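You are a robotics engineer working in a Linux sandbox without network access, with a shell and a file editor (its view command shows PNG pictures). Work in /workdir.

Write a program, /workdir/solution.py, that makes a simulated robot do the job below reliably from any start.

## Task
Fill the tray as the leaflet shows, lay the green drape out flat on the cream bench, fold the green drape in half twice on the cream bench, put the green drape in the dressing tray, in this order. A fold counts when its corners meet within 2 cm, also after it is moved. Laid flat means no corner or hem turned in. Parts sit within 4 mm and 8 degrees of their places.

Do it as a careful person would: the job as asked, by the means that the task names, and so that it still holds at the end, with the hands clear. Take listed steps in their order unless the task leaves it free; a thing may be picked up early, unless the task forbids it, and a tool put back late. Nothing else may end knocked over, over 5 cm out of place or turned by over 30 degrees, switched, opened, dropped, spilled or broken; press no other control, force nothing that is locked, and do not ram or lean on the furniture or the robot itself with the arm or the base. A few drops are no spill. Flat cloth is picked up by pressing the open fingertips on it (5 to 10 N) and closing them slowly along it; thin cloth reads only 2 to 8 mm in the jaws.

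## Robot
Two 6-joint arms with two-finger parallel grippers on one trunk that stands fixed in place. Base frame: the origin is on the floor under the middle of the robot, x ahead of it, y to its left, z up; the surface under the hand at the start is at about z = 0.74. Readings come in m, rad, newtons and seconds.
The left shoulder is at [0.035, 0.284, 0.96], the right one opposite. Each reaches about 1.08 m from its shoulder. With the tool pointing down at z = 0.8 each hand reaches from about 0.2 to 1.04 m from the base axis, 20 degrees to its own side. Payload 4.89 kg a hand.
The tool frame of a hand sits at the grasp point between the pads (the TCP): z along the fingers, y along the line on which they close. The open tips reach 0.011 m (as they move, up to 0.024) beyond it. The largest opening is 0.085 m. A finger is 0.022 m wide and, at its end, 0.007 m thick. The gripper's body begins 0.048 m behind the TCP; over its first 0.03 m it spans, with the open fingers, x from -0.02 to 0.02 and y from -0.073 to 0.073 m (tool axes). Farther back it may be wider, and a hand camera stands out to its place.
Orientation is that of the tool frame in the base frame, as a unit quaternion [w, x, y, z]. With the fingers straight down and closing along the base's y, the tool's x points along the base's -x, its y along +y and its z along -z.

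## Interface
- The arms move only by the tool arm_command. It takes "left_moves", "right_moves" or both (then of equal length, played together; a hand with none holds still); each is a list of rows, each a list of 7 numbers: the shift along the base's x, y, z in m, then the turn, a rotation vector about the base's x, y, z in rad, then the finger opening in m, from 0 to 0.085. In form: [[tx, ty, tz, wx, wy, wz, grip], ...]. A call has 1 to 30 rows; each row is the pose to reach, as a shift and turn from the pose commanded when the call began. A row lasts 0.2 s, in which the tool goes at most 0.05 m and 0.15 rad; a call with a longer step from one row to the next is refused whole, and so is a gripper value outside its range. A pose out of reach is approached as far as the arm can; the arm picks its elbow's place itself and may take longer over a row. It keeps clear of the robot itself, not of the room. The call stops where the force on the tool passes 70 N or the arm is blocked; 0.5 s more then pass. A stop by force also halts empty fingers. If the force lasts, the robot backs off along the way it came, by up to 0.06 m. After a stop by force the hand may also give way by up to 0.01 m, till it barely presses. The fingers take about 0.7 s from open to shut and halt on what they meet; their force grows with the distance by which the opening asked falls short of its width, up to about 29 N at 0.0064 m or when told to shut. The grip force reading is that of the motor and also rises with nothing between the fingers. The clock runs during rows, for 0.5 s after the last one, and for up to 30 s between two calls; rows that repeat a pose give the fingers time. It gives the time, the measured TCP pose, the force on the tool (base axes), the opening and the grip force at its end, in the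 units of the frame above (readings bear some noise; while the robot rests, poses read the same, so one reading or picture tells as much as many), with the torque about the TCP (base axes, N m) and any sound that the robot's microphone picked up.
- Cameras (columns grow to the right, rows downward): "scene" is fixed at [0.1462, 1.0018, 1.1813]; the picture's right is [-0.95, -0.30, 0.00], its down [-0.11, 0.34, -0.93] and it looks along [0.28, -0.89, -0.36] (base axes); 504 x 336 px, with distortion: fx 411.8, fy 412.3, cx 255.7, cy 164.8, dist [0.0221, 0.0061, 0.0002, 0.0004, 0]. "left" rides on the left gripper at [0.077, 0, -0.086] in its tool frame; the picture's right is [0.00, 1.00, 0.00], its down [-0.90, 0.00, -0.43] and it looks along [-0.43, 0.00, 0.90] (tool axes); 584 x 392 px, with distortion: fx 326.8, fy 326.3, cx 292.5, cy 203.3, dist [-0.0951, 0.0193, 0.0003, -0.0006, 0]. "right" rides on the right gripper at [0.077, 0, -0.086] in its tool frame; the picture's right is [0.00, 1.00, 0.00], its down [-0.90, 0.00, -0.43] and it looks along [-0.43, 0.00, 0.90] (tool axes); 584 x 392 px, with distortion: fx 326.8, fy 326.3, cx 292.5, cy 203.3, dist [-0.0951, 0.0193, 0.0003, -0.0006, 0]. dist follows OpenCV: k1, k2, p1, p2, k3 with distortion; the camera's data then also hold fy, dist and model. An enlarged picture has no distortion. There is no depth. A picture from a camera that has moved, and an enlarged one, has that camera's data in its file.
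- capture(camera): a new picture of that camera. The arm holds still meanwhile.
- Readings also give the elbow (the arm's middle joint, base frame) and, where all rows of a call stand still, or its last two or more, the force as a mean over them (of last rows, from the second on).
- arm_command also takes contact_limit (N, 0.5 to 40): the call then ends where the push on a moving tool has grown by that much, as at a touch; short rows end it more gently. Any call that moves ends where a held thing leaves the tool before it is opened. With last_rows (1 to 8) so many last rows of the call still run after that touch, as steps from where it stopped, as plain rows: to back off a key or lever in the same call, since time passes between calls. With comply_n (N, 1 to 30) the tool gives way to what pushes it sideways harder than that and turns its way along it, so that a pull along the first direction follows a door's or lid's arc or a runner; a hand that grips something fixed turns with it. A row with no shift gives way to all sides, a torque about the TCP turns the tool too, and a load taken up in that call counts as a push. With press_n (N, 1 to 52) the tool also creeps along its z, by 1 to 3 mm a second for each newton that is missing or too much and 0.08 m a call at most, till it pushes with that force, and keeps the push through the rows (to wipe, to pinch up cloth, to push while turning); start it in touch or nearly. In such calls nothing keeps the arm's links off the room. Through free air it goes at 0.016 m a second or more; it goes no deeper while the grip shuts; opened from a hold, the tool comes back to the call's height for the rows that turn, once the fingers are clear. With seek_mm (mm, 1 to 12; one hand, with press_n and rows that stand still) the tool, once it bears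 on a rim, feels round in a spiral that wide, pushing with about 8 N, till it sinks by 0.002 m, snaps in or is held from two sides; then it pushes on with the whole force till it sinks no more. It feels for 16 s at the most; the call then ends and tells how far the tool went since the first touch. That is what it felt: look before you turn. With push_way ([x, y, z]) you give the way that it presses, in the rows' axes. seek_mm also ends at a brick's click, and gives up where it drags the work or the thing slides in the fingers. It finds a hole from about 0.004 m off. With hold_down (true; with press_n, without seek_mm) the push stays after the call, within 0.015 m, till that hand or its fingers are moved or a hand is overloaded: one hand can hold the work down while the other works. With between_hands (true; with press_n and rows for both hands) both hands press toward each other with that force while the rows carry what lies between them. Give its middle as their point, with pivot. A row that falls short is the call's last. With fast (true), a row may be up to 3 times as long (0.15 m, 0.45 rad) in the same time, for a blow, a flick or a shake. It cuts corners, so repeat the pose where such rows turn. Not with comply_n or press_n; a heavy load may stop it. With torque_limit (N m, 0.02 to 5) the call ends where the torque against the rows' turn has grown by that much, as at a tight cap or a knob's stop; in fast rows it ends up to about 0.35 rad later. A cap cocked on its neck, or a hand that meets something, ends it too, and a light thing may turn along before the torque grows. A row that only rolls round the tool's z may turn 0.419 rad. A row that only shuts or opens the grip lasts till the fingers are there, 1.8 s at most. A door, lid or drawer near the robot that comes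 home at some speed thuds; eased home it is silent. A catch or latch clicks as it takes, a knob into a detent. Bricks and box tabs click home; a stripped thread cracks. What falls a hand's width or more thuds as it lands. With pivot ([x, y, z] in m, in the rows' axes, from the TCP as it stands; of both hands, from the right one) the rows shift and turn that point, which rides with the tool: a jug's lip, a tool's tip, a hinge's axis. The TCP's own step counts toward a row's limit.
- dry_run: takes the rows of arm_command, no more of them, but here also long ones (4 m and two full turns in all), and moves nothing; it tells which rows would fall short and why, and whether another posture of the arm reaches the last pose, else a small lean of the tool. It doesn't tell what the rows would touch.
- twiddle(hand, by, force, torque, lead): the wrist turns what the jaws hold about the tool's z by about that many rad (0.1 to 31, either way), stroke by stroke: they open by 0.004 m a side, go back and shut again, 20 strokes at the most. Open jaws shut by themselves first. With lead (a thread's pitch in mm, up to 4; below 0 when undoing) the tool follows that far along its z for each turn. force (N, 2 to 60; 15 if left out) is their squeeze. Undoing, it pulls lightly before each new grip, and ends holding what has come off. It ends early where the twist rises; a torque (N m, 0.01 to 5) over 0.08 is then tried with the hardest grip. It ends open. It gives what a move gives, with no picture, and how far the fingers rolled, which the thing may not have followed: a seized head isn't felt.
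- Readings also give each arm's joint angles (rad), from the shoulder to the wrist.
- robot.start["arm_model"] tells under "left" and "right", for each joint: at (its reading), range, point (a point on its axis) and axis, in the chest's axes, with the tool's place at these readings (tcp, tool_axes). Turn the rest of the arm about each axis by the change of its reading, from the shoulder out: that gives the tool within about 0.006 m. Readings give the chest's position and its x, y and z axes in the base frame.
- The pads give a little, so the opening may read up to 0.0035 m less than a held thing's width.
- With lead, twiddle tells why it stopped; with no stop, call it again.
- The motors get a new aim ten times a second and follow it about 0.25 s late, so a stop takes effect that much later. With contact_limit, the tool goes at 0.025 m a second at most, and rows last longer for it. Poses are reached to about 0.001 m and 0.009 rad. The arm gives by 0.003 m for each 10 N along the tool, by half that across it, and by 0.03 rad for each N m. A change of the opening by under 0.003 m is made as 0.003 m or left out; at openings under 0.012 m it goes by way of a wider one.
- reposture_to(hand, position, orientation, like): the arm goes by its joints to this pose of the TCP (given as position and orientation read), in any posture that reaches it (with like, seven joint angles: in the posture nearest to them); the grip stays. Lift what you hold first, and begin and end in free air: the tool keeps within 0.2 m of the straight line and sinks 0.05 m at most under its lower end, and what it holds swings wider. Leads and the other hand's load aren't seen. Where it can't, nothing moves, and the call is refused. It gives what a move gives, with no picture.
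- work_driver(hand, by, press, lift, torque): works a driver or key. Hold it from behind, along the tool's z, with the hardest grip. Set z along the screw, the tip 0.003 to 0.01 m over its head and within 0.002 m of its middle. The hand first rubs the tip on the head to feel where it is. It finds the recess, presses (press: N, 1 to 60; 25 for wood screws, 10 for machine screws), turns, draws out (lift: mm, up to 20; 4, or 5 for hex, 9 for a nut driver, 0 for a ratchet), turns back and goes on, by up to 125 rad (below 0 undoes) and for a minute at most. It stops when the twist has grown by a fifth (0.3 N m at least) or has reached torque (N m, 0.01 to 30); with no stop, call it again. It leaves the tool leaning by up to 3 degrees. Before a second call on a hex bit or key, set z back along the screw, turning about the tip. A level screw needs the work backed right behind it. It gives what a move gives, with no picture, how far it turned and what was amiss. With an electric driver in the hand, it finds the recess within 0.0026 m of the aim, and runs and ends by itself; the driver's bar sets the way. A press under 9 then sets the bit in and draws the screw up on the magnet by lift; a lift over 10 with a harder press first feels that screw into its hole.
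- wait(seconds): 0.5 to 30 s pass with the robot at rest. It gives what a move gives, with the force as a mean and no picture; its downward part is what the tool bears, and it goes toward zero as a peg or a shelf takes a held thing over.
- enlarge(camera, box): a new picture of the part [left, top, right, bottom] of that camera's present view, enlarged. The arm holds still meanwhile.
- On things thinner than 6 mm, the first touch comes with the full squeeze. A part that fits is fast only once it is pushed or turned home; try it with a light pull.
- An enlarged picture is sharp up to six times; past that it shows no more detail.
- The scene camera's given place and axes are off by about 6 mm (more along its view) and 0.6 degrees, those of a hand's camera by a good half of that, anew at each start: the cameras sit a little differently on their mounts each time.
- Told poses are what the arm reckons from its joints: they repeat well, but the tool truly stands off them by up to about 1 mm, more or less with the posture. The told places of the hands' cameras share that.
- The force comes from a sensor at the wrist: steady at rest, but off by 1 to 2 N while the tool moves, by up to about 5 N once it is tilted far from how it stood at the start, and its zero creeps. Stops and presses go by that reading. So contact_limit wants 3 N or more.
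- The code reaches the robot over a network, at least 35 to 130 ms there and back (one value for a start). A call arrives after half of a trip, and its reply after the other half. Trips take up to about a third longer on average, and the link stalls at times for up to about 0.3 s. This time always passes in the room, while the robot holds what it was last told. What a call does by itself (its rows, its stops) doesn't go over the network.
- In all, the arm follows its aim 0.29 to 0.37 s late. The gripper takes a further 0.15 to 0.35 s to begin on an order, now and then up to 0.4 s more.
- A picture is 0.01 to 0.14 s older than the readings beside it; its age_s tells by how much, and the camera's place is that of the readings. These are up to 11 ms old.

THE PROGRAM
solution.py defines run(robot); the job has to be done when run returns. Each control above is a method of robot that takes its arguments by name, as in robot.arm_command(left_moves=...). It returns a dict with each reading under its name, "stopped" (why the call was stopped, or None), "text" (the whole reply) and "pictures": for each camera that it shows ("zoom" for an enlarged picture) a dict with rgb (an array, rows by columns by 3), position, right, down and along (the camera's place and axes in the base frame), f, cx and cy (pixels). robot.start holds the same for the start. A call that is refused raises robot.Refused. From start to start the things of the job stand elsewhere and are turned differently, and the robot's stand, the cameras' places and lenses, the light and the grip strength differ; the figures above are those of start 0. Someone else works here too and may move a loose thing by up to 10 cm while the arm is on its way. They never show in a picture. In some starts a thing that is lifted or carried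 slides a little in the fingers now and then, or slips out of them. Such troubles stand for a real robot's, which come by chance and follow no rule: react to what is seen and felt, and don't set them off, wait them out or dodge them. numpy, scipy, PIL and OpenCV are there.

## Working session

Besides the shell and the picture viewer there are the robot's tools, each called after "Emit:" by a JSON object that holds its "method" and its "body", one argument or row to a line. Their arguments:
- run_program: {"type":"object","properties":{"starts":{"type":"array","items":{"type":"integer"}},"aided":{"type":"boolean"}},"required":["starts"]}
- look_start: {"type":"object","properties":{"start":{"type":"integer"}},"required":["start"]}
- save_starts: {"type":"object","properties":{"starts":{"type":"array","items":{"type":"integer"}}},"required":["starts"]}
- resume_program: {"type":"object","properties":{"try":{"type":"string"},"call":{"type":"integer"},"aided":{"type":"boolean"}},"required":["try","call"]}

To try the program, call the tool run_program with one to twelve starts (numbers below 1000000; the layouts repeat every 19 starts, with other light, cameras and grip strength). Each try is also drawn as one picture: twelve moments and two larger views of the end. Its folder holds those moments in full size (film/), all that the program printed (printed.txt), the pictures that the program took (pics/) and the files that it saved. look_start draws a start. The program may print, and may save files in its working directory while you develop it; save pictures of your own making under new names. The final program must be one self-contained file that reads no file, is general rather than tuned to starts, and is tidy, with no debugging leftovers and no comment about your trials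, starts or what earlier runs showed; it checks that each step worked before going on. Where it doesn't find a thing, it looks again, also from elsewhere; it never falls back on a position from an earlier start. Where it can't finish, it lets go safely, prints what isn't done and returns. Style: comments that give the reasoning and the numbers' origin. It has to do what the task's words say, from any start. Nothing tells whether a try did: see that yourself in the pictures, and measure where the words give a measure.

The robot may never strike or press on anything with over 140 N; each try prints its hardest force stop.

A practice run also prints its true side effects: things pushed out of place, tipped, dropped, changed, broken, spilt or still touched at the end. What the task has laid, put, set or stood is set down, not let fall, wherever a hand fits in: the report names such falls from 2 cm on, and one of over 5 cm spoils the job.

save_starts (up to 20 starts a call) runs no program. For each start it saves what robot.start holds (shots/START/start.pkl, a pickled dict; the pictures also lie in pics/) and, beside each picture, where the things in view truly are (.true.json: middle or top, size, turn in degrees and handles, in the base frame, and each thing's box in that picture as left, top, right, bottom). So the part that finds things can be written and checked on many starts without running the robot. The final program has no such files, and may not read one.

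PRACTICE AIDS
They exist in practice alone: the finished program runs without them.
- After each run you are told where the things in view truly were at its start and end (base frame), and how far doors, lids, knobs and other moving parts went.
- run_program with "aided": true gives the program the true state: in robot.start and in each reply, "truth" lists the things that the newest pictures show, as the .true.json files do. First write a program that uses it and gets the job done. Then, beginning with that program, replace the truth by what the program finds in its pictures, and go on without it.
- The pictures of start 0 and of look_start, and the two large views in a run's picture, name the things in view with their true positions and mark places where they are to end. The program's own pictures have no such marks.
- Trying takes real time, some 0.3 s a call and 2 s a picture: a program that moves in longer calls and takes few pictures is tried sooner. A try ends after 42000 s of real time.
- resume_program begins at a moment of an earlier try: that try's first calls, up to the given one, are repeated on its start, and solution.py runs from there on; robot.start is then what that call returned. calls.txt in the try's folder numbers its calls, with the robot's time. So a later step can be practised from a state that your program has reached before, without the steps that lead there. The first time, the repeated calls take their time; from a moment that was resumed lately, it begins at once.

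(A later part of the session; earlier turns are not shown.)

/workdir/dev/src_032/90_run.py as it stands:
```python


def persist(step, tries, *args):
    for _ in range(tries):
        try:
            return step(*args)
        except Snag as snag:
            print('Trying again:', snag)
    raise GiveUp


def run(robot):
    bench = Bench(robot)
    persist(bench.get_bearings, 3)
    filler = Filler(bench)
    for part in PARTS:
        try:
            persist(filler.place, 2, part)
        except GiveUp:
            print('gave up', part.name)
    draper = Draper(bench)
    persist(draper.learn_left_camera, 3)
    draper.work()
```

```bash
cd /workdir && wc -l src/*.py && cat src/10_core.py
```

```text
  421 src/10_core.py
  159 src/20_parts.py
  282 src/30_fill.py
  187 src/40_outline.py
  590 src/50_drape.py
   33 src/90_run.py
 1672 total
"""Fill the dressing tray, spread the green drape, fold it twice and put it in the tray.

Everything is found with the two hand cameras; the scene camera stands too far off.
Lengths are in metres, angles in degrees, places in the robot's base frame.
"""
import re
from collections import namedtuple

import cv2
import numpy as np
from scipy.ndimage import (gaussian_filter, gaussian_filter1d, maximum_filter, maximum_filter1d,
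                           minimum_filter)
from scipy.optimize import least_squares
from scipy.signal import fftconvolve
from scipy.spatial.transform import Rotation

HANDS = ('left', 'right')
BENCH = 0.74                # height of the bench top
OPEN = 0.085                # widest opening of the fingers
TIP = 0.023                 # the nearly shut fingertips reach this far beyond the TCP
HALF_FINGER = 0.011
CAMERA = np.array([0.077, 0, -0.086])       # a hand camera's place in the tool frame


class Snag(Exception):
    """A step did not go as planned: look again and try anew."""


# ---------------------------------------------------------------- geometry

def unit(v):
    return np.asarray(v, float) / np.linalg.norm(v)


def heading(v):
    return np.degrees(np.arctan2(v[1], v[0]))


def toward(angle):
    return np.array([np.cos(np.radians(angle)), np.sin(np.radians(angle))])


def turned(v, angle):
    c, s = toward(angle)
    return np.asarray(v, float) @ np.array([[c, s], [-s, c]])


def distance(a, b):
    return np.linalg.norm(np.subtract(a, b), axis=-1)


def wrapped(angle):
    return (angle + 180) % 360 - 180


def off_segment(points, a, b):
    """How far points lie from the stretch between a and b."""
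    along = np.clip((points - a) @ (b - a) / max((b - a) @ (b - a), 1e-9), 0, 1)
    return distance(points, a + np.multiply.outer(along, b - a))


# A pose is [x, y, z, yaw, tilt x, tilt y, opening]. At yaw 0 the fingers close along y and
# the camera is on the robot's side; the tilt is the way in which the fingertips lean.
# Blending these numbers never turns the wrist the long way round, past its stop.
YAW, TILT, GRIP = 3, slice(4, 6), 6
FINGERS_DOWN = Rotation.from_quat([0, 1, 0, 0])


def pose(xy, z, yaw=0, tilt=(0, 0), grip=0):
    return np.array([xy[0], xy[1], z, yaw, tilt[0], tilt[1], grip], float)


def changed(p, xy=None, z=None, rise=0, grip=None):
    return pose(p[:2] if xy is None else xy, (p[2] if z is None else z) + rise, p[YAW], p[TILT],
                p[GRIP] if grip is None else grip)


def attitude(p):
    lean = Rotation.from_rotvec(np.radians([p[5], -p[4], 0]))
    return lean * Rotation.from_euler('z', p[YAW], degrees=True) * FINGERS_DOWN


# From the arm model: each arm's first axis, 0.242 from the TCP back to the wrist, and the
# wrist's two offsets. Upper arm and forearm span 0.817; 0.80 keeps the elbow a little bent.
ARM_BASE = {'left': np.array([0.06, 0.42, 0.96]), 'right': np.array([0.06, -0.42, 0.96])}


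def reachable(hand, p, spare=0):
    fingers = attitude(p).apply([0, 0, 1])
    wrist = p[:3] - 0.242 * fingers - ARM_BASE[hand]
    aside = np.degrees(np.arcsin(min(1, 0.134 / np.hypot(*wrist[:2]))))
    normal = np.append(toward(heading(wrist) + 90 + (aside if hand == 'left' else -aside)), 0)
    span = wrist + 0.1 * unit(np.cross(normal, fingers))
    return np.linalg.norm(span - normal * (span @ normal)) < 0.80 - spare


def leaned(hand, p):
    """The pose, with the fingers leaning outward as far as the reach demands."""
    outward = unit(p[:2] - ARM_BASE[hand][:2])
    for lean in range(0, 71, 2):
        q = pose(p, p[2], p[YAW], p[TILT] + lean * outward, p[GRIP])
        if reachable(hand, q):
            return q
    raise Snag(f'{np.round(p[:3], 2)} is out of reach of the {hand} hand')


def fingertips(p):
    """Where the fingertips meet a level top: from 10 degrees of pitch on, with one edge only."""
    axes = attitude(p)
    edge = np.clip(-axes.apply([1, 0, 0])[2] / np.sin(np.radians(10)), -1, 1)
    return p[:3] + axes.apply([edge * HALF_FINGER, 0, TIP])


def by_tips(p):
    """The pose that has its fingertips where p has its TCP."""
    q = p.copy()
    q[:3] += p[:3] - fingertips(p)
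    return q


def tilted_about(p, tilt, point):
    """The pose with that much more tilt, turned about a point given in the tool frame."""
    q = p.copy()
    q[TILT] += tilt
    q[:3] += attitude(p).apply(point) - attitude(q).apply(point)
    return q


def at_tips(p):
    """The pose with the middle of its fingertips, at the height of their lowest edge, for the TCP."""
    return changed(p, p[:3] + attitude(p).apply([0, 0, TIP]), fingertips(p)[2])


def tips_at(hand, p):
    """The reverse, leaning as far as the reach demands, and with the wrist clear of the trunk."""
    p = p.copy()
    p[4] = min(p[4], np.degrees((p[0] - 0.335) / 0.265))
    p[TILT] = leaned(hand, 2 * p - at_tips(p))[TILT]
    return 2 * p - at_tips(p)


# ---------------------------------------------------------------- the arms

class Arms:
    """Moves the hands through absolute poses and keeps the latest readings."""

    def __init__(self, robot):
        self.robot = robot
        self.state = robot.start
        self.aim = {hand: self.measured(hand) for hand in HANDS}

    def width(self, hand):
        return self.state[hand + '_grip_width']

    def load(self, hand):
        return np.array([self.state[hand + '_ft_force'], self.state[hand + '_ft_torque']])

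    def measured(self, hand):
        w, *vector = self.state[hand + '_orientation']
        axes = Rotation.from_quat([*vector, w])
        fingers = axes.apply([0, 0, 1])
        tilt = np.degrees(np.arccos(np.clip(-fingers[2], -1, 1))) * toward(heading(fingers))
        upright = (attitude(pose((0, 0), 0, 0, tilt)) * FINGERS_DOWN.inv()).inv() * axes
        place = self.state[hand + '_position']
        return pose(place, place[2], heading(upright.apply([-1, 0, 0])), tilt,
                    min(OPEN, self.width(hand)))

    def _rows(self, paths, step, turn=0.14):
        """Cut the legs of the paths, which run in step, into rows that the robot accepts."""
        legs = np.array([[self.aim[h]] + [leaned(h, p) for p in paths[h]] for h in paths])
        rows = []
        for a, b in zip(legs.swapaxes(0, 1), legs.swapaxes(0, 1)[1:]):
            swing = np.radians(np.linalg.norm((b - a)[:, YAW:GRIP], axis=1).max())
            count = max(distance(a[:, :3], b[:, :3]).max() / step, swing / turn, 1)
            rows += list(np.linspace(a, b, int(np.ceil(count - 1e-6)) + 1)[1:])
        return np.array(rows)

    def _relative(self, hands, rows):
        moves = {}
        for i, hand in enumerate(hands):
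            now = self.aim[hand]
            moves[hand + '_moves'] = [
                [*(p[:3] - now[:3]).tolist(),
                 *(attitude(p) * attitude(now).inv()).as_rotvec().tolist(),
                 float(np.clip(p[GRIP], 0, OPEN))] for p in rows[:, i]]
        return moves

    def can(self, paths):
        """Whether the arms can follow these paths without meeting a stop or each other."""
        try:
            rows = self._rows(paths, step=0.3, turn=0.8)
            return 'short' not in self.robot.dry_run(**self._relative(paths, rows))['text']
        except (Snag, self.robot.Refused):
            return False

    def move(self, paths, step=0.045, hold=None, **options):
        """Follow the paths, `step` a row. True if a touch (contact_limit) ended the move.

        `hold` is the least opening that still means that the load is in the fingers."""
        rows = self._rows(paths, step)
        while len(rows):
            part, rows = rows[:30], rows[30:]
            try:
                self.state = self.robot.arm_command(**self._relative(paths, part), **options)
            except self.robot.Refused as refusal:
                self._step_back(paths)
                raise Snag(f'a move was refused: {refusal}')
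            stop = self.state['stopped']
            short = re.search(r'out of reach.*?row (\d+)', self.state['text'])
            for i, hand in enumerate(paths):
                self.aim[hand] = part[int(short[1]) - 1 if short else -1, i].copy()
                if not short:
                    self._settle(hand, bool(stop) or 'press_n' in options)
            if short:
                self._step_back(paths)
                raise Snag('an arm cannot get there')
            if hold is not None and min(map(self.width, paths)) < hold:
                raise Snag('the load slipped out of the fingers')
            if stop and 'left the tool' in stop:
                # Cloth that settles in the jaws is taken for a lost load: carry on from there.
                done = int(re.search(r'row (\d+)', stop)[1])
                rest = np.concatenate([part[min(done, len(part) - 1):], rows])
                rows = self._rows({h: rest[:, i] for i, h in enumerate(paths)}, 0.045)
            elif stop and 'contact_limit' in options and re.search('as was asked|its limit', stop):
                return True
            elif stop and 'seek_mm' not in options:
                raise Snag('the arm was stopped: ' + stop)
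        return False

    def _settle(self, hand, interrupted):
        """After a stop or a press the robot aims at where it is, not at the last row."""
        aim, real = self.aim[hand], self.measured(hand)
        if interrupted or distance(aim[:3], real[:3]) > 0.0015:
            aim[:3] = real[:3]
        if (attitude(aim) * attitude(real).inv()).magnitude() > 0.012:
            aim[:GRIP] = real[:GRIP]

    def _step_back(self, hands):
        """Bring an aim that is out of reach back to where the hand is."""
        back = np.array([[changed(self.measured(h), grip=self.aim[h][GRIP]) for h in hands]])
        self.state = self.robot.arm_command(**self._relative(hands, back), fast=True)
        self.aim.update(zip(hands, back[0]))

    def go(self, hand, *poses, **options):
        return self.move({hand: poses}, **options)

    def rise(self, hands, height, **options):
        """Straight up to at least that height."""
        low = [h for h in hands if self.aim[h][2] < height - 0.002]
        if low:
            self.move({h: [changed(self.aim[h], z=height)] for h in low}, **options)

    def grip(self, hands, opening, rows=1, **options):
        self.move({h: [changed(self.aim[h], grip=g)
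                       for g in np.linspace(self.aim[h][GRIP], opening, rows + 1)[1:]]
                   for h in hands}, **options)


# ---------------------------------------------------------------- the cameras

class Patch:
    """A picture laid onto a level plane; its first axis runs along x, its second along y."""

    def __init__(self, picture, low, high, z, pixel):
        self.low, self.pixel = np.asarray(low, float), pixel
        axes = [np.arange(a, b, pixel) for a, b in zip(low, high)]
        self.xy = np.stack(np.meshgrid(*axes, indexing='ij'), -1)
        where = picture.pixels(self.xy, z).astype(np.float32)
        self.rgb = cv2.remap(picture.rgb, where, None, cv2.INTER_LINEAR)
        self.seen = cv2.remap(picture.clear, where, None, cv2.INTER_NEAREST) > 0
        # Red and blue against green, as logarithms: shade leaves them nearly as they are, and
        # taking away the bench's own values removes the colour cast. The 4 tames dark noise.
        logs = np.log(self.rgb + 4)
        self.tint = logs[..., ::2] - logs[..., 1:2] - picture.eye.bench_tint

    def complete(self, other):
        """Fill in what was hidden from another picture of the same area."""
        hidden = ~self.seen
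        for mine, theirs in ((self.rgb, other.rgb), (self.tint, other.tint), (self.seen, other.seen)):
            mine[hidden] = theirs[hidden]

    def index(self, xy):
        return tuple(np.clip(np.int32(np.round((xy - self.low) / self.pixel)), 0,
                             np.subtract(self.seen.shape, 1)).T)

    def like(self, colour):
        """1 where the colour (tint, and its spread) is seen, falling to 0 elsewhere."""
        tint, spread = colour
        return np.exp(-np.sum(((self.tint - tint) / spread) ** 4, -1)) * self.seen

    def outlines(self, mask):
        """The borders of a mask's blobs, largest first, each running anticlockwise."""
        found, _ = cv2.findContours(mask.astype(np.uint8), cv2.RETR_EXTERNAL, cv2.CHAIN_APPROX_NONE)
        found = sorted(found, key=cv2.contourArea, reverse=True)
        return [self.low + c[:, 0, ::-1] * self.pixel for c in found]


class Picture:
    def __init__(self, eye, shot):
        self.eye, self.shot = eye, {'fy': shot['f'], 'dist': [0] * 5, **shot}
        self.rgb = cv2.GaussianBlur(shot['rgb'].astype(np.float32), (0, 0), 0.6)
        self.clear = np.ones(self.rgb.shape[:2], np.uint8)

    def blank_fingers(self, opening):
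        """Leave out the robot's own fingers, a little generously."""
        # Columns (from the middle) and rows of one finger; its tip moves 1.3 px for each mm of opening.
        inner = 1325 * opening - 8
        finger = np.array([[inner, 246], [inner + 50, 246], [inner + 125, 325], [320, 345],
                           [320, 400], [inner + 15, 400], [inner, 320]])
        for side in (-1, 1):
            cv2.fillPoly(self.clear, [np.int32(finger * [side, 1] + [self.shot['cx'], 0])], 0)

    def place(self, mount=None):
        """The camera's true place and axes, given its error (turn, shift) on the mount."""
        mount = self.eye.mount if mount is None else mount
        axes = np.array([self.shot[k] for k in ('right', 'down', 'along')], float)
        return (self.shot['position'] + mount[3:] @ axes,
                Rotation.from_rotvec(mount[:3]).as_matrix() @ axes)

    def pixels(self, xy, z, mount=None):
        origin, axes = self.place(mount)
        local = (xy - origin[:2]) @ axes[:, :2].T + (z - origin[2]) * axes[:, 2]
        x, y = np.clip(np.moveaxis(local[..., :2] / np.maximum(local[..., 2:], 1e-3), -1, 0), -2, 2)
        k1, k2, p1, p2, k3 = self.shot['dist']
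        r2 = x * x + y * y
        radial = 1 + r2 * (k1 + r2 * (k2 + r2 * k3))
        u = x * radial + 2 * p1 * x * y + p2 * (r2 + 2 * x * x)
        v = y * radial + 2 * p2 * x * y + p1 * (r2 + 2 * y * y)
        return np.stack([self.shot['f'] * u + self.shot['cx'],
                         self.shot['fy'] * v + self.shot['cy']], -1)

    def around(self, xy, half, z, pixel):
        return Patch(self, np.subtract(xy, half), np.add(xy, half), z, pixel)


class Eye:
    """A hand's camera, with what has been learnt of its mount and its colour cast."""

    def __init__(self, arms, hand):
        self.arms, self.hand = arms, hand
        self.mount = np.zeros(6)
        self.bench_tint = np.zeros(2)

    def look(self):
        picture = Picture(self, self.arms.robot.capture(camera=self.hand)['pictures'][self.hand])
        picture.blank_fingers(self.arms.width(self.hand))
        return picture

    def enlarge(self, picture, xy, half, z):
        """That square of the picture just taken, in full detail."""
        corners = picture.pixels(xy + half * np.array([[-1, -1], [-1, 1], [1, -1], [1, 1]]), z)
        box = np.clip([corners.min(0), corners.max(0)], 0, picture.rgb.shape[1::-1])
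        if np.ptp(box, axis=0).min() < 20:
            raise Snag('the place to be looked at is out of view')
        reply = self.arms.robot.enlarge(camera=self.hand, box=np.int32(box).ravel().tolist())
        return Picture(self, reply['pictures']['zoom'])

    def look_from(self, xy, z, yaw=0, pitch=0):
        """Take the camera to that place, with the fingers open, and look."""
        p = pose(xy, z, yaw, pitch * toward(yaw), OPEN)
        p[:3] -= attitude(p).apply(CAMERA)
        self.arms.go(self.hand, p)
        return self.look()

    def look_at(self, xy, aside=(0, 0)):
        """A close picture from above, or from that much aside, with the fingers out of the way."""
        height = 0.28
        return self.look_from(xy + aside, BENCH + height, pitch=-15 - np.degrees(aside[0] / height))

    def learn_cast(self, picture):
        """The bench fills a good third of the space where it can stand, and is the yellowest there."""
        self.bench_tint = np.zeros(2)
        patch = Patch(picture, (0.56, -0.47), (1.0, 0.5), BENCH, 0.005)
        tint = patch.tint[patch.seen]
        yellow = tint[:, 0] - tint[:, 1]
        self.bench_tint = np.median(tint[np.abs(yellow - np.percentile(yellow, 85)) < 0.08], 0)

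    def learn_mount(self, sightings, pattern, z):
        """Fit the mount to a rigid pattern that was seen from several sides.

        Each sighting is (picture, indices into the pattern, where they seemed to be).
        Gives the pattern's place and turn."""
        seen = [(pic, pattern[which], pic.pixels(xy, z)) for pic, which, xy in sightings]
        # The mount is off by about 0.35 degrees and 3.5 mm; a sighting by 0.3 px.
        doubt = np.array([0.006] * 3 + [0.0035] * 3 + [1, 1, 45])
        first = np.r_[np.zeros(6), np.mean(sightings[0][2] - seen[0][1], 0), 0]

        def misfit(v):
            errors = [pic.pixels(v[6:8] + turned(points, v[8]), z, v[:6]) - at
                      for pic, points, at in seen]
            return np.r_[np.concatenate(errors).ravel() / 0.3, (v - first) / doubt]

        fit = least_squares(misfit, first, x_scale=doubt, loss='soft_l1', f_scale=2)
        self.mount = fit.x[:6]
        return fit.x[6:8], fit.x[8]


def band_pass(image, fine, coarse):
    image = image.astype(np.float32)
    return cv2.GaussianBlur(image, (0, 0), fine) - cv2.GaussianBlur(image, (0, 0), coarse)


def match_round(picture, guess, z, radius, depth, leeway, feature, hollow=False):
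    """Find an upright cylinder, or a hole, whose top is at height z, to a fraction of a mm.

    Its outline as seen from this camera is matched to the edges of feature(patch).
    Gives its centre and the step that the feature makes across the outline."""
    pixel, half = 0.0003, radius + 0.014
    origin, _ = picture.place()
    grid = picture.around(guess, half, z, pixel).xy
    discs = []
    for below in np.linspace(0, depth, 6):
        shrink = (origin[2] - z) / (origin[2] - z + below)
        discs.append(distance(grid, origin[:2] + (guess - origin[:2]) * shrink) < radius * shrink)
    # A hole shows its wall, and its floor where top and bottom overlap; a solid shows its side.
    shape = discs[0] * (0.4 + 0.6 * discs[-1]) if hollow else np.any(discs, 0)
    kernel = band_pass(shape, 2, 6)
    patch = picture.around(guess, half + leeway, z, pixel)
    score = cv2.matchTemplate(feature(patch).astype(np.float32), kernel, cv2.TM_CCORR)
    best = np.unravel_index(score.argmax(), score.shape)
    return patch.xy[best] + half, score.max() / np.sum(kernel * shape)
```

```bash
cd /workdir && sed -n 1,420p src/50_drape.py
```

```text
# ---------------------------------------------------------------- handling the drape

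HOLDS_CLOTH = 0.0012        # one layer reads about 0.0025 in the jaws, none reads 0
ROUNDS = 60                 # of looking and handling; the whole usually takes about ten
# Openings that mean a sound grip. Less is a layer short; over 0.014 is a ridge jammed crosswise.
ANY_LAYERS, ONE_LAYER, TWO_LAYERS = (0.0017, 0.014), (0.0017, 0.0033), (0.003, 0.014)
FEW_LAYERS = (0.0017, 0.0048)       # one or two
SHARP_RIDGE = (0.0017, 0.004)       # of one layer; a thicker one is rolled over, and lopsided
FOLDED = ('halved', 'quartered', 'packed')
KITE = 59.5                 # the heading along which the drape's diagonal fits the bench and the reach


class Draper:
    """Spreads, folds and packs the drape.

    The cloth keeps a crease where it is bent right back, and it slides badly. So it is always
    lifted clear and then drawn on, trailing on the side on which it leaves the fingers."""

    def __init__(self, bench):
        self.bench, self.arms = bench, bench.arms
        self.misses = 0         # tries that failed since the last good grip
        self.stage = 'heap'     # then 'kite', 'open' and the FOLDED ones, or 'misfolded' in half
        self.areas = []         # how open it has come in each round since the last fresh start
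        self.mended = []        # the stages at which the present folds have been laid anew
        self.curl_limit = 0.009
        self.press = {}         # how the fingertips are being pressed on the cloth
        self.let_go_at = None   # where the right hand last left a corner

    # -- looking

    def patch(self, picture):
        front, y = self.bench.front, self.bench.tray.middle[1]
        # The bench ends 0.835 left of the tray's middle; the scrubs beyond it are greenish too.
        z = BENCH + {'halved': 0.004, 'quartered': 0.006, 'packed': 0.01}.get(self.stage, 0.002)
        return Patch(picture, (front - 0.08, y - 0.25), (front + 0.7, y + 0.87), z, 0.001)

    def view(self):
        """The drape's whole outline, seen from above by the nearer hand."""
        self.arms.rise(HANDS, HOVER)
        in_tray = self.stage == 'packed'
        self.bench.park('left' if in_tray else 'right')
        eye, earlier = self.bench.eyes['right' if in_tray else 'left'], None
        place = np.array([self.bench.front, self.bench.tray.middle[1]])
        place += (0.15, 0.06) if in_tray else (0.05, 0.4)
        for shift in ((0, 0), (0.05, 0), (-0.06, 0), (0.1, -0.2), (0.1, 0.15)):
            picture = eye.look_from(place + shift, 1.3)
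            if not eye.bench_tint.any():
                eye.learn_cast(picture)
            patch = self.patch(picture)
            if earlier:
                patch.complete(earlier)
            earlier = patch
            try:
                outline = Outline(patch)
            except Snag:
                continue
            if outline.whole:
                return outline
            place[1] = (outline.points[:, 1].min() + outline.points[:, 1].max()) / 2
        raise Snag('the drape is not to be seen whole')

    def learn_left_camera(self):
        """Seen from one point at several yaws, the drape must come out at the same place."""
        eye, middle, sightings = self.bench.eyes['left'], self.view().middle, []
        for yaw in (45, -30, -105):
            picture = eye.look_from(middle - [0.05, 0], 1.26, yaw, pitch=-20)
            outline = Outline(self.patch(picture))
            if outline.whole:
                sightings.append((picture, [0], outline.middle[None]))
        if len(sightings) < 2 or np.ptp([s[2] for s in sightings], axis=0).max() > 0.025:
            raise Snag('the views of the drape disagree')
        eye.learn_mount(sightings, np.zeros((1, 2)), CLOTH)

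    def still_there(self, hand, outline, xy):
        """Whether the hand, hovering over that place, sees the border where it was."""
        patch = self.bench.eyes[hand].look().around(xy, 0.08, CLOTH, 0.001)
        green = is_green(patch).astype(np.uint8)
        from_border = sum(cv2.distanceTransform(m, cv2.DIST_L2, 3) for m in (green, 1 - green))
        where = patch.index(outline.points[distance(outline.points, outline.at(outline.nearest(xy))) < 0.03])
        seen = patch.seen[where]
        return seen.sum() < 5 or np.median(from_border[where][seen]) * patch.pixel < 0.016

    def close_up(self, xy, aside, height, yaw, pitch):
        """The corner at xy, seen by the right hand from that far to its left."""
        eye, z, half = self.bench.eyes['right'], self.bench.tray.ground(xy) + 0.002, 0.04
        picture = eye.look_from(xy + [0, aside], BENCH + height, yaw, pitch)
        return CloseUp(eye.enlarge(picture, xy, half, z), xy, half, z)

    def curl(self, outline):
        """How high the flat drape's near left corner stands, which will lie on top of the packet."""
        self.bench.park('left')
        xy = outline.tips()[3]
        low = self.close_up(xy, -0.45, 0.3, 90, 25)
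        return (low.tip(110) - xy)[1] / (low.slope - 0.5)       # the outline was seen at a slope of 0.5

    def mismatch(self, outline):
        """How far apart the packet's four corners are, at the most.

        The top one shows from the left, where it seems to shift by its height; those that
        stick out show from above, and the lowest one from the right."""
        self.bench.park('left')
        views = [self.close_up(outline.tips()[0], aside, 0.25, -90, pitch)
                 for aside, pitch in ((0.25, 0), (0.11, 0), (0, -15), (-0.18, -45))]
        corners = [np.vstack([view.steps, view.tip(225)]) for view in views]
        x, (flat, steep) = np.vstack(corners)[:, 0], views[:2]
        # The hem may arch behind the corners, so its height is taken no farther back than they lie.
        height = (flat.rightmost(x.max()) - steep.rightmost(x.max())) / (flat.slope - steep.slope)
        return np.linalg.norm([np.ptp(x), np.ptp(corners[2][:, 1]), height])

    def is_neat(self, outline):
        """Whether the drape lies as it should at this stage; before the first fold, quite flat."""
        if self.stage == 'halved':
            return outline.is_box((0.183, 0.204), (0.372, 0.41), 0.016)
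        if self.stage == 'packed':
            self.bench.find_tray()
            if any(self.bench.tray.ground(xy) != TRAY_FLOOR for xy in outline.tips()):
                return False
        if self.stage in FOLDED:
            # The job allows 0.02, but an inner corner may hide a few mm behind the others.
            return outline.is_box((0.18, 0.215), (0.18, 0.22), 0.016) and self.mismatch(outline) < 0.0172
        # Shear stays in the cloth and sets the layers off; the second fold bears little of it to the left.
        if not (outline.is_box((0.378, 0.41), (0.366, 0.41), 0.0115) and -0.0052 < outline.shear() < 0.0022):
            return False
        # Each round brings another corner to the near left, but all four may be curled.
        self.curl_limit += 0.001
        return self.curl(outline) < self.curl_limit

    # -- taking hold

    def level_ground(self, xy):
        """Whether a fingertip there stands on the bench, or on the tray's free floor."""
        tray = self.bench.tray
        inside = tray.gap(xy) < -0.02 and xy[1] > tray.middle[1] - 0.045       # clear of the parts
        return xy[0] > self.bench.front + 0.002 and (tray.gap(xy) > 0.013 or inside)

    def pinch_pose(self, hand, xy, yaw, pitch=0):
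        """Fingertips on the cloth at xy, or None if out of reach.

        Both tips must bear, so the hand may only pitch; past 35 degrees its camera would touch."""
        tips = xy + np.outer([-0.03, 0, 0.03], toward(yaw + 90))
        if not all(map(self.level_ground, tips)):
            return None
        for p in sorted(range(-35, 36), key=lambda p: abs(p - pitch)):
            target = by_tips(pose(xy, BENCH, yaw, p * toward(yaw)))
            if p * np.sign(pitch) >= abs(pitch) and reachable(hand, changed(target, rise=0.05), 0.004):
                return target
        return None

    def approach(self, targets, opening):
        return {hand: [changed(p, rise=0.11, grip=opening), changed(p, rise=0.05, grip=opening),
                       changed(p, rise=0.01, grip=opening)] for hand, p in targets.items()}

    def possible(self, targets, *hang):
        """Whether the hands can pinch there and then, if its figures are given, hang the cloth."""
        if any(p is None for p in targets.values()):
            return False
        paths = self.approach(targets, 0.05)
        if hang:
            hanging = self.hang_paths(targets, *hang)
            # A dry run lets the hands rub; at the height of their cameras they need 0.15 between them.
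            if distance(*[path[-1][:2] - 0.11 * np.radians(path[-1][TILT]) for path in hanging.values()]) < 0.15:
                return False
            for hand, path in hanging.items():
                paths[hand] += [tips_at(hand, p) for p in path]
        return self.arms.can(paths)

    def touch_down(self, outline, targets, opening, force, hands):
        """Bring the hands over their places, and set the open fingertips of these on the cloth."""
        paths = self.approach(targets, opening)
        self.arms.move({hand: path[:2] for hand, path in paths.items()})
        if not all(self.still_there(hand, outline, fingertips(p)[:2]) for hand, p in targets.items()):
            raise Snag('the drape has moved')
        free = {hand: self.arms.load(hand) for hand in hands}
        self.arms.move({hand: paths[hand][2:] for hand in hands}, step=0.02, contact_limit=12)
        self.press = {'press_n': force, 'push_way': [0, 0, -1]}
        self.level(free, opening)

    def level(self, free, opening):
        """Press, and roll each hand till its wrist feels both fingertips bear."""
        roll = dict.fromkeys(free, 0)
        for rows in (5, 2, 2, 2, 2, 2):
            self.arms.move({hand: [self.arms.aim[hand]] * rows for hand in free}, **self.press)
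            rolled, bearing = {}, True
            for hand in free:
                p, (force, torque) = self.arms.aim[hand], self.arms.load(hand) - free[hand]
                torque -= np.cross(attitude(p).apply([0, 0, TIP]), force * [1, 1, 0])
                lever = torque[:2] @ toward(p[YAW]) / max(force[2], 1)
                if force[2] < 4:
                    bearing = False
                elif abs(lever) > 0.2 * opening:
                    side = np.sign(lever)       # the finger that bears; halve the step on overshoot
                    size = abs(roll[hand]) or 1
                    roll[hand] = side * size * (0.5 if side * roll[hand] < 0 else 1)
                    tip = [0, side * (opening / 2 + 0.003), TIP]
                    rolled[hand] = [changed(tilted_about(p, roll[hand] * toward(p[YAW] + 90), tip),
                                            rise=0.0005)]
            if rolled:
                self.arms.move(rolled)
            elif bearing:
                return

    def check_grip(self, readings, low=None):
        """Unless each hand's opening is in its range, let go, after going down to the poses `low`."""
        if not all(least <= self.arms.width(hand) < most for hand, (least, most) in readings.items()):
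            low = low or {hand: self.arms.aim[hand] for hand in readings}
            self.arms.move({hand: [changed(p, rise=0.004)] for hand, p in low.items()}, step=0.02)
            self.release(low)
            raise Snag('the fingers did not take the cloth as they should')

    def pinch(self, outline, targets, readings, light=False):
        """Press the open fingertips on the cloth and close them slowly along it.

        `readings` names the hands that pinch. A light, short pinch mostly takes the top layer only."""
        opening, force = (0.042, 6) if light else (0.046, 8.5)
        # How a ridge buckles depends on the opening, so it is varied after a miss.
        self.touch_down(outline, targets, opening + (0, 0.004, -0.003)[self.misses % 3], force, readings)
        self.arms.grip(readings, 0, rows=12, **self.press)
        self.arms.grip(readings, 0)
        self.check_grip(readings)

    def pinch_double(self, outline, targets):
        """Take both layers of the halved drape along its short middle line.

        At the open hems a pinch would leave the under layer behind. So the left hand pinches
        across the crease, which ties the layers together, and lifts them into a tent; the right
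        hand closes on the tent's ridge without pressing."""
        aim, near = self.arms.aim, targets['right']
        self.pinch(outline, targets, {'left': ANY_LAYERS})
        # The ridge swings up about its near end, so its far end comes 9 mm nearer.
        nearer = aim['left'][:2] + 0.009 * unit(near[:2] - aim['left'][:2])
        self.arms.go('left', changed(aim['left'], nearer, rise=0.055), step=0.006)
        self.check_grip({'left': TWO_LAYERS}, {'left': targets['left']})
        self.arms.go('right', changed(near, rise=0.03, grip=0.05), changed(near, rise=0.005, grip=0.036),
                     step=0.01)
        for opening in (0.018, 0):      # such rows take seconds each, and a call must not last long
            self.arms.grip(['right'], opening, rows=3)
        # Lifted slowly, the fingers have time to follow the ridge as its foot narrows.
        self.arms.go('right', changed(near, rise=0.014), step=0.002)
        self.arms.move({hand: [changed(p, rise=0.045)] for hand, p in targets.items()}, step=0.008)
        self.check_grip(dict.fromkeys(HANDS, TWO_LAYERS), targets)

    def release(self, hands, opening=0.05):
        self.arms.grip(hands, opening, rows=3)
        self.arms.move({hand: [changed(self.arms.aim[hand], rise=0.07)] for hand in hands})

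    # -- laying down

    def carry(self, paths, step=0.03):
        """Move the fingertips, with the cloth in them, through these poses."""
        self.misses, self.stage = 0, 'heap'     # which it will be, should it slip on the way
        self.arms.move({h: [tips_at(h, p) for p in paths[h]] for h in paths}, step, HOLDS_CLOTH)

    def hang_paths(self, grasps, right_xy, drop, slack=0, twists=None):
        """The fingertips' way up, till they stand side by side with the right ones at right_xy.

        Each wrist turns with the line between the hands, or by its own twist."""
        start = {hand: at_tips(grasps[hand]) for hand in HANDS}
        line = start['left'][:2] - start['right'][:2]
        span, turn = np.linalg.norm(line) - slack, 90 - heading(line)
        twists = twists or dict.fromkeys(HANDS, turn)
        first, last = start['right'][:2] + line / 2, np.add(right_xy, [0, span / 2])
        low, high = BENCH + min(drop + 0.04, 0.24), BENCH + drop + 0.04
        paths = {hand: [] for hand in HANDS}
        for t in np.linspace(0, 1, 2 + int(abs(turn) / 25)):
            for hand, side in zip(HANDS, (0.5, -0.5)):
                xy = first + (last - first) * t + side * span * turned(unit(line), turn * t)
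                paths[hand].append(pose(xy, low + (high - low) * min(1, 1.5 * t),
                                        start[hand][YAW] + twists[hand] * t,
                                        turned(start[hand][TILT], twists[hand] * t)))
        return paths

    def hang(self, *figures):
        """Lift the cloth clear with both hands. Gives the fingertip poses."""
        paths = self.hang_paths(self.arms.aim, *figures)
        self.carry(paths, step=0.035)
        self.arms.robot.wait(seconds=0.8)       # for the swing to die down
        return {hand: path[-1] for hand, path in paths.items()}

    def pull_taut(self, hung):
        """The left hand draws away till it feels the pull, or a whole hem's length is reached."""
        left, most = self.arms.aim['left'], SIDE - 0.035 - hung['left'][1] + hung['right'][1]
        if most > 0:
            self.arms.go('left', changed(left, left[:2] + [0, most]), step=0.005, contact_limit=3,
                         hold=HOLDS_CLOTH)
            hung['left'][1] += self.arms.aim['left'][1] - left[1] - 0.005

    def follow(self, hung, profile, lead=0):
        """Both hands go through these (x, shift along y, z) side by side.

        The left one leads by that much: ahead, and also upward while the cloth still hangs."""
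        self.carry({hand: [changed(hung[hand], (x + ahead, hung[hand][1] + y),
                                   z + ahead * np.interp(z - BENCH, (0.03, 0.06), (0, 1)))
                           for x, y, z in profile] for hand, ahead in (('left', lead), ('right', 0))})

    def draw_on(self, hung, end, height, aside=0, lead=0):
        """Draw the hanging cloth up over the bench's front edge, which smooths it, and let go."""
        front = self.bench.front
        # Straight down first: a corner that came down on the edge would be tucked under.
        self.follow(hung, [(hung['right'][0], 0, BENCH + 0.15),
                           (front - 0.025, 0, BENCH + 0.06), (front + 0.04, 0, BENCH + 0.04),
                           (end - 0.03, aside, BENCH + 0.03), (end, aside, BENCH + height)], lead)
        self.release(HANDS)

    def lane(self):
        """Where the right hand starts and ends a full length: beside the tray, within its reach."""
        front, y = self.bench.front, self.bench.tray.middle[1] + 0.265
        roomy = reachable('right', pose((front + 0.41, y + 0.03), BENCH + 0.06, tilt=(20, 11)))
        # The hanging hem swings and curls by up to 0.05, and must miss the bench.
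        return np.array([front - 0.07, y + 0.03 * roomy]), front + 0.39 + 0.02 * roomy

    # -- spreading

    def lay_kite(self, outline):
        """Hung by one corner, the drape falls into a kite with the opposite corner at its tip."""
        corners = [c.index for c in ranked(outline, outline.corners())]
        for i in corners[self.misses // 2:] + list(range(0, len(outline.points), 25)):
            inward = heading(outline.inward(i))
            # It will trail behind the hand; the wrist must have room to turn with it.
            turn = (KITE - 180 - inward + 210) % 360 - 210
            for yaw in (inward, wrapped(inward + 180)):
                target = self.pinch_pose('left', outline.at(i) + 0.033 * outline.inward(i), yaw)
                if -150 < min(yaw, yaw + turn) <= max(yaw, yaw + turn) < 125 \
                        and self.possible({'left': target}):
                    reading = FEW_LAYERS if self.misses < 2 else ANY_LAYERS
                    self.pinch(outline, {'left': target}, {'left': reading}, light=True)
                    return self.trail(yaw + turn)
        raise Snag('the drape cannot be taken anywhere')

    def trail(self, yaw):
        """Lay what hangs from the left hand along the bench, its tip toward the tray.

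        The hand comes down at a flat angle at first, or the tip would roll under."""
        start = at_tips(self.arms.aim['left'])
        foot = np.array([self.bench.front + 0.08, self.bench.tray.middle[1] + 0.185])
        # It is lifted and turned well over the bench, where a slip does no harm.
        hanging = [pose(foot + along * toward(KITE), BENCH + 0.54, yaw) for along in (0.22, 0)]
        self.carry({'left': [changed(start, z=max(start[2], BENCH + 0.22)), *hanging]}, step=0.04)
        short = max(0, self.clearance(foot) - 0.04)
        self.carry({'left': [pose(foot + along * toward(KITE), BENCH + z, yaw) for along, z in (
            (0, 0.54 - short), (0.26, 0.45 - short), (0.37, 0.37 - short),
            (0.69 - short, 0.06), (0.72 - short, 0.012))]}, step=0.035)
        self.release(['left'])
        self.stage, self.areas = 'kite', []

    def clearance(self, foot):
        """How high over that place the hanging cloth ends, from how much bench shows under it."""
        back, height, most = 0.38, 0.3, 0.63
        picture = self.bench.eyes['right'].look_from(foot + [0.03, -back], BENCH + height, 90, pitch=25)
        patch = Patch(picture, foot - [0.2, 0.1], foot + [0.2, most], BENCH, 0.003)
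        green = cv2.morphologyEx(is_green(patch).astype(np.uint8), cv2.MORPH_OPEN, np.ones((3, 3)))
        beyond = (patch.xy[green > 0, 1] - foot[1]).min(initial=most)
        return height * beyond / (beyond + back)

    def holds(self, outline, right, left):
        """Ways to pinch the border at two of its points: the poses, and each wrist's later turn.

        The cloth buckles best along its weave, so the fingers close along a hem or square to it
        where they can, and only else across the corner."""
        def hold(hand, i, inset, ends, yaw, pitch=0, inward=None):
            """`ends` is the heading of the way into the cloth once it is laid; `yaw`, the hand's then."""
            way = outline.inward(i, 20 if inset > 0.028 else 12)
            turn = (ends - heading(way if inward is None else inward) + 90) % 360 - 90
            return self.pinch_pose(hand, outline.at(i) + inset * way, yaw - turn, pitch), turn

        if self.stage != 'open':
            # The hands stand close, so their wrists lean apart. The hem at the tip shows the weave.
            weave = outline.inward(right + 22)
            inset = 0.017 if self.stage == 'kite' else 0.026       # the top layer may lie short
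            ways = [(hold('right', right - 18, inset, 180, 90, pitch, weave),
                     hold('left', left, 0.036, 180, 90, -pitch, weave)) for pitch in (12, 22)]
            ways += [(hold('right', right, 0.033, 135, 135, pitch), hold('left', left, 0.03, 180, -45, pitch))
                     for pitch in (12, 24, 34)]
        else:
            rights = [hold('right', right + 16, 0.014, 180, 0), hold('right', right, 0.033, 135, 135),
                      hold('right', right, 0.033, 135, -45), hold('right', right, 0.033, 135, 135, 24)]
            # At the end of its reach the left hand has to stand a little askew to the hem.
            square = [hold('left', left - 16, 0.014, 180, skew) for skew in (0, 10, 20)]
            lefts = [min(square, key=lambda way: way[0] is None), hold('left', left, 0.033, 225, 45)]
            ways = [(r, l) for r in rights for l in lefts]
        first = (0, 0, 2, 3)[self.misses % 4]       # two misses speak against that way
        for (right, right_turn), (left, left_turn) in ways[first:] + ways[:first]:
            yield {'right': right, 'left': left}, {'right': right_turn, 'left': left_turn}

    def pairs(self, outline):
        """Pairs of border points, for the right and the left hand, by which to hang the drape."""
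        corners = outline.corners()

        def corner_near(i):
            close = [c.index for c in corners if distance(c.xy, outline.at(i)) < 0.045]
            return min(close, key=lambda k: distance(outline.at(k), outline.at(i)), default=i)

        def along(start, sense, span):
            steps = start + sense * np.arange(len(outline.points))
            return steps[np.argmax(distance(outline.at(steps), outline.at(start)) > span)]

        if self.stage != 'open':
            tip = corner_near(int(np.argmin(outline.points @ toward(KITE))))
            spans = np.roll((0.19, 0.23, 0.21), -self.misses) if self.stage == 'kite' else (0.16,)
            return [(tip, along(tip, 1, span)) for span in spans]
        known = corner_near(outline.nearest(self.let_go_at + 0.033 * toward(-45)))
        square = [c for c in corners if is_square(c)]
        # In a narrow strip the hem lies slack, and a corner farther off is the opposite one.
        longest = 0.42 if outline.openness > 0.45 else 0.375
        side = [c for c in square if 0.17 < distance(c.xy, outline.at(known)) < longest
                and -40 < heading(outline.at(known) - c.xy) < 50]
        side.sort(key=lambda c: distance(c.xy, outline.at(known)) - 0.002 * heading(outline.at(known) - c.xy))
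        pairs = [(c.index, known) for c in side]
        if outline.openness > 0.55:
            # The corner is tucked in: take the fold over it, or else any other whole hem.
            nearest = corner_near(int(np.argmin(outline.points @ toward(45))))
            pairs += [(nearest, known)] * int(distance(outline.at(nearest), outline.at(known)) > 0.22)
            pairs += [(a.index, b.index) for a, b in zip(square, square[1:] + square[:1])
                      if 0.3 < distance(a.xy, b.xy) < 0.42 and abs(heading(b.xy - a.xy)) < 100]
        return pairs

    def lay_by_two(self, outline):
        """Hang the drape from both hands and lay it out. False if there is no such hold.
```

```bash
cd /workdir && sed -n '421,900p' src/50_drape.py; cat src/90_run.py
```

```text
        The hem under the right hand then hangs free and comes to lie on the right, so that the
        next round can take both of its corners."""
        begin, end = self.lane()
        drop, aside = (SIDE, 0) if self.stage == 'open' else (0.46, 0.05)
        # A hand that took more than the top layer would hold what is to fall open.
        readings = {'left': FEW_LAYERS if self.stage == 'kite' and not self.misses else ANY_LAYERS,
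                    'right': ONE_LAYER if self.stage == 'misfolded' and not self.misses else ANY_LAYERS}
        for right, left in self.pairs(outline):
            for targets, twists in self.holds(outline, right, left):
                figures = begin + [0, aside], drop, 0.025, twists
                if self.possible(targets, *figures):
                    self.pinch(outline, targets, readings, light=outline.openness < 0.6)
                    hung = self.hang(*figures)
                    self.pull_taut(hung)
                    self.draw_on(hung, end, 0.011, -aside)
                    self.stage, self.let_go_at = 'open', np.array([end, begin[1]])
                    return True
        return False

    def spread(self, outline):
        """One round toward a flat drape."""
        if self.stage in FOLDED:
            self.stage = 'misfolded' if self.stage == 'halved' else 'heap'
            self.misses, self.areas = 0, []
        elif not self.misses:
            self.areas.append(outline.openness)
        # Corners that leave it doubled, and no more open, three times over were no true ones.
        stuck = len(self.areas) > 3 and max(self.areas[-3:]) < min(self.areas[-4] + 0.05, 0.85)
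        if self.stage != 'heap' and (stuck or self.misses > 3 or not self.lay_by_two(outline)):
            self.stage, self.misses = 'heap', 0
        if self.stage == 'heap':
            self.lay_kite(outline)

    def put_down(self):
        """After a mishap: lay whatever is still held on the bench, and open the hands."""
        holding = [h for h in HANDS if self.arms.aim[h][GRIP] < 0.001 < self.arms.width(h)]
        if not holding:
            return
        for hand in set(HANDS) - set(holding):
            self.arms.grip([hand], 0.05)
            self.bench.park(hand)
        if holding == ['left']:
            return self.trail(np.clip(self.arms.aim['left'][YAW], -140, 90))
        x = np.mean([self.arms.aim[h][0] for h in holding]) - self.bench.front
        self.arms.rise(holding, BENCH + 0.5)
        self.arms.move({h: [changed(self.arms.aim[h], self.arms.aim[h][:2] + [ahead - x, 0], BENCH + z)
                            for ahead, z in ((0.08, 0.54), (0.22, 0.42), (0.32, 0.06))] for h in holding})
        self.release(holding)

    # -- folding

    def fold_across(self, outline):
        """Lifted by its middle line, the drape hangs in two equal halves."""
        right, left = outline.middle_line(0, 1, 2, 3)
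        across = unit(left - right)
        targets = {'left': self.pinch_pose('left', left - 0.017 * across, heading(across) - 180),
                   'right': self.pinch_pose('right', right + 0.017 * across, heading(across))}
        figures = self.lane()[0], SIDE / 2
        if not self.possible(targets, *figures):
            return self.spread(outline)
        self.pinch(outline, targets, dict.fromkeys(HANDS, SHARP_RIDGE))
        self.draw_on(self.hang(*figures), self.bench.front + 0.215, 0.011)
        self.stage, self.mended = 'halved', []

    def fold_along(self, outline):
        """The same with the short middle line; the hands lean apart to fit one behind the other."""
        near, far = outline.middle_line(0, 3, 1, 2)
        along, figures = unit(far - near), (self.lane()[0], SIDE / 2)
        for pitch in (12, 20, 28):
            targets = {'left': self.pinch_pose('left', far - 0.007 * along, heading(along), -pitch),
                       'right': self.pinch_pose('right', near + 0.024 * along, heading(along), pitch)}
            if self.possible(targets, *figures):
                self.pinch_double(outline, targets)
                # The right hand has the deeper bite of the ridge, so the left one leads.
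                self.draw_on(self.hang(*figures), self.bench.front + 0.21, 0.014, lead=0.012)
                self.stage = 'quartered'
                return
        self.spread(outline)

    def scoop(self, outline):
        """Take the folded drape by its far edge.

        A pinch on top would leave the lowest of four layers behind. So one finger presses on
        the packet, hard enough to hold all four, while the other turns the edge up against it."""
        _, far_right, far_left, _ = outline.box()
        across, halved = unit(far_left - far_right), self.stage == 'halved'
        # After a miss it bites deeper, for the inner fold lies some way behind the outer one.
        depth, thickness = 0.033 + 0.003 * min(self.misses, 2), 0.0025 if halved else 0.005
        outward, opening = turned(across, -90), depth + 0.014
        ends = {'left': (outline.at(outline.nearest(far_left - 0.032 * across)), heading(across) - 180),
                'right': (outline.at(outline.nearest(far_right + 0.022 * across)), heading(across))}

        def roll(width):
            """The outer finger slides on the bench up to the edge, and rises 6 mm as it pushes it."""
            lower = thickness - 0.006 * np.clip((depth - 0.001 - width) / 0.009, 0, 1)
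            return np.degrees(np.arcsin(lower / (max(width, 0.016) + 0.007)))

        self.touch_down(outline, {
            hand: by_tips(pose(xy + (opening / 2 - depth) * outward, BENCH + 0.004, yaw,
                               -roll(opening) * outward))
            for hand, (xy, yaw) in ends.items()}, opening, 14, HANDS)
        paths = {}
        for hand, side in zip(HANDS, (-1, 1)):
            start, paths[hand] = self.arms.aim[hand], []
            for width in [*np.linspace(opening, 0, 14)[1:], 0]:
                p = changed(start, start[:2] - outward * (opening - max(width, 0.006)) / 2, grip=width)
                paths[hand].append(tilted_about(p, (roll(opening) - roll(width)) * outward,
                                                [0, side * (width / 2 + 0.003), TIP]))
        self.arms.move(paths, **self.press)
        self.arms.grip(HANDS, 0)
        # On the right the inner layers are loose: they are missed below that range, and jammed above.
        readings = {'left': (0.0036, 0.016), 'right': (0.0055 if self.misses < 2 else 0.004, 0.0105)}
        # Opening, the inner finger would push the packet toward the bench's edge.
        clear = {hand: changed(p, p[:2] + 0.01 * outward, rise=0.007) for hand, p in self.arms.aim.items()}
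        self.check_grip(dict.fromkeys(HANDS, ANY_LAYERS) if halved else readings, clear)

    def can_mend(self, outline):
        """Whether it lies on the bench, folded as often as it should be, and is not mended yet."""
        share = {'halved': 0.48, 'quartered': 0.25}.get(self.stage)
        return share and self.stage not in self.mended and abs(outline.openness - share) < 0.06

    def mend(self, outline):
        """Hang it by its last fold once more: that takes out ridges and settles the layers."""
        stage = self.stage
        self.scoop(outline)
        hung = self.hang(self.lane()[0], SIDE / 2)
        if stage == 'halved':
            self.pull_taut(hung)
        self.draw_on(hung, self.bench.front + 0.21, 0.014)
        self.stage, self.mended = stage, self.mended + [stage]

    def pack(self, outline):
        self.bench.find_tray()
        self.scoop(outline)
        span = distance(*[at_tips(self.arms.aim[hand])[:2] for hand in HANDS])
        rim, y = self.bench.tray.at(DRAPE_PLACE) - [TRAY_HALF[0], 0]
        hung = self.hang((rim - 0.02, y - span / 2), SIDE / 2)
        # The hands swing round the tray's front rim, against which the packet leans.
        arc = [(rim, TRAY_TOP) + 0.14 * toward(angle) for angle in (110, 80, 55, 35, 15)]
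        arc += [(rim + 0.175, TRAY_TOP + 0.013), (rim + 0.205, TRAY_FLOOR + 0.014)]
        self.follow(hung, [(x, 0, z) for x, z in arc])
        self.release(HANDS, 0.06)
        self.stage = 'packed'

    # -- the whole

    def work(self):
        """Look, judge the last step by the outline, and go on; or else spread the drape anew.

        True once it lies neatly in the tray."""
        for _ in range(ROUNDS):
            try:
                self.put_down()
                outline = self.view()
                if self.misses > 3:
                    self.spread(outline)
                elif not self.is_neat(outline):
                    (self.mend if self.can_mend(outline) else self.spread)(outline)
                elif self.stage == 'packed':
                    return True
                elif self.stage == 'quartered':
                    self.pack(outline)
                elif self.stage == 'halved':
                    self.fold_along(outline)
                else:
                    self.fold_across(outline)
            except Snag as snag:
                print('Trying again:', snag)
                self.misses += 1
        return False


# ---------------------------------------------------------------- the job

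def persist(tries, step, *args):
    """Whether the step worked within so many tries."""
    for _ in range(tries):
        try:
            step(*args)
            return True
        except Snag as snag:
            print('Trying again:', snag)
    return False


def run(robot):
    bench = Bench(robot)
    if not persist(4, bench.get_bearings):
        print('Nothing is done: the tray was not found.')
        return
    filler, draper = Filler(bench), Draper(bench)
    for part in PARTS:
        if not persist(8, filler.place, part):
            persist(2, filler.put_back)
    persist(3, draper.learn_left_camera)
    packed = draper.work()
    persist(2, draper.put_down)
    persist(2, filler.check)
    for hand in HANDS:
        persist(2, bench.park, hand)
    undone = [f'the {part.name} is not in its place' for part in PARTS if part not in filler.placed]
    undone += [] if packed else ['the drape does not lie folded in the tray']
    print('Not done: ' + '; '.join(undone) if undone else 'The tray is filled and holds the folded drape.')
```

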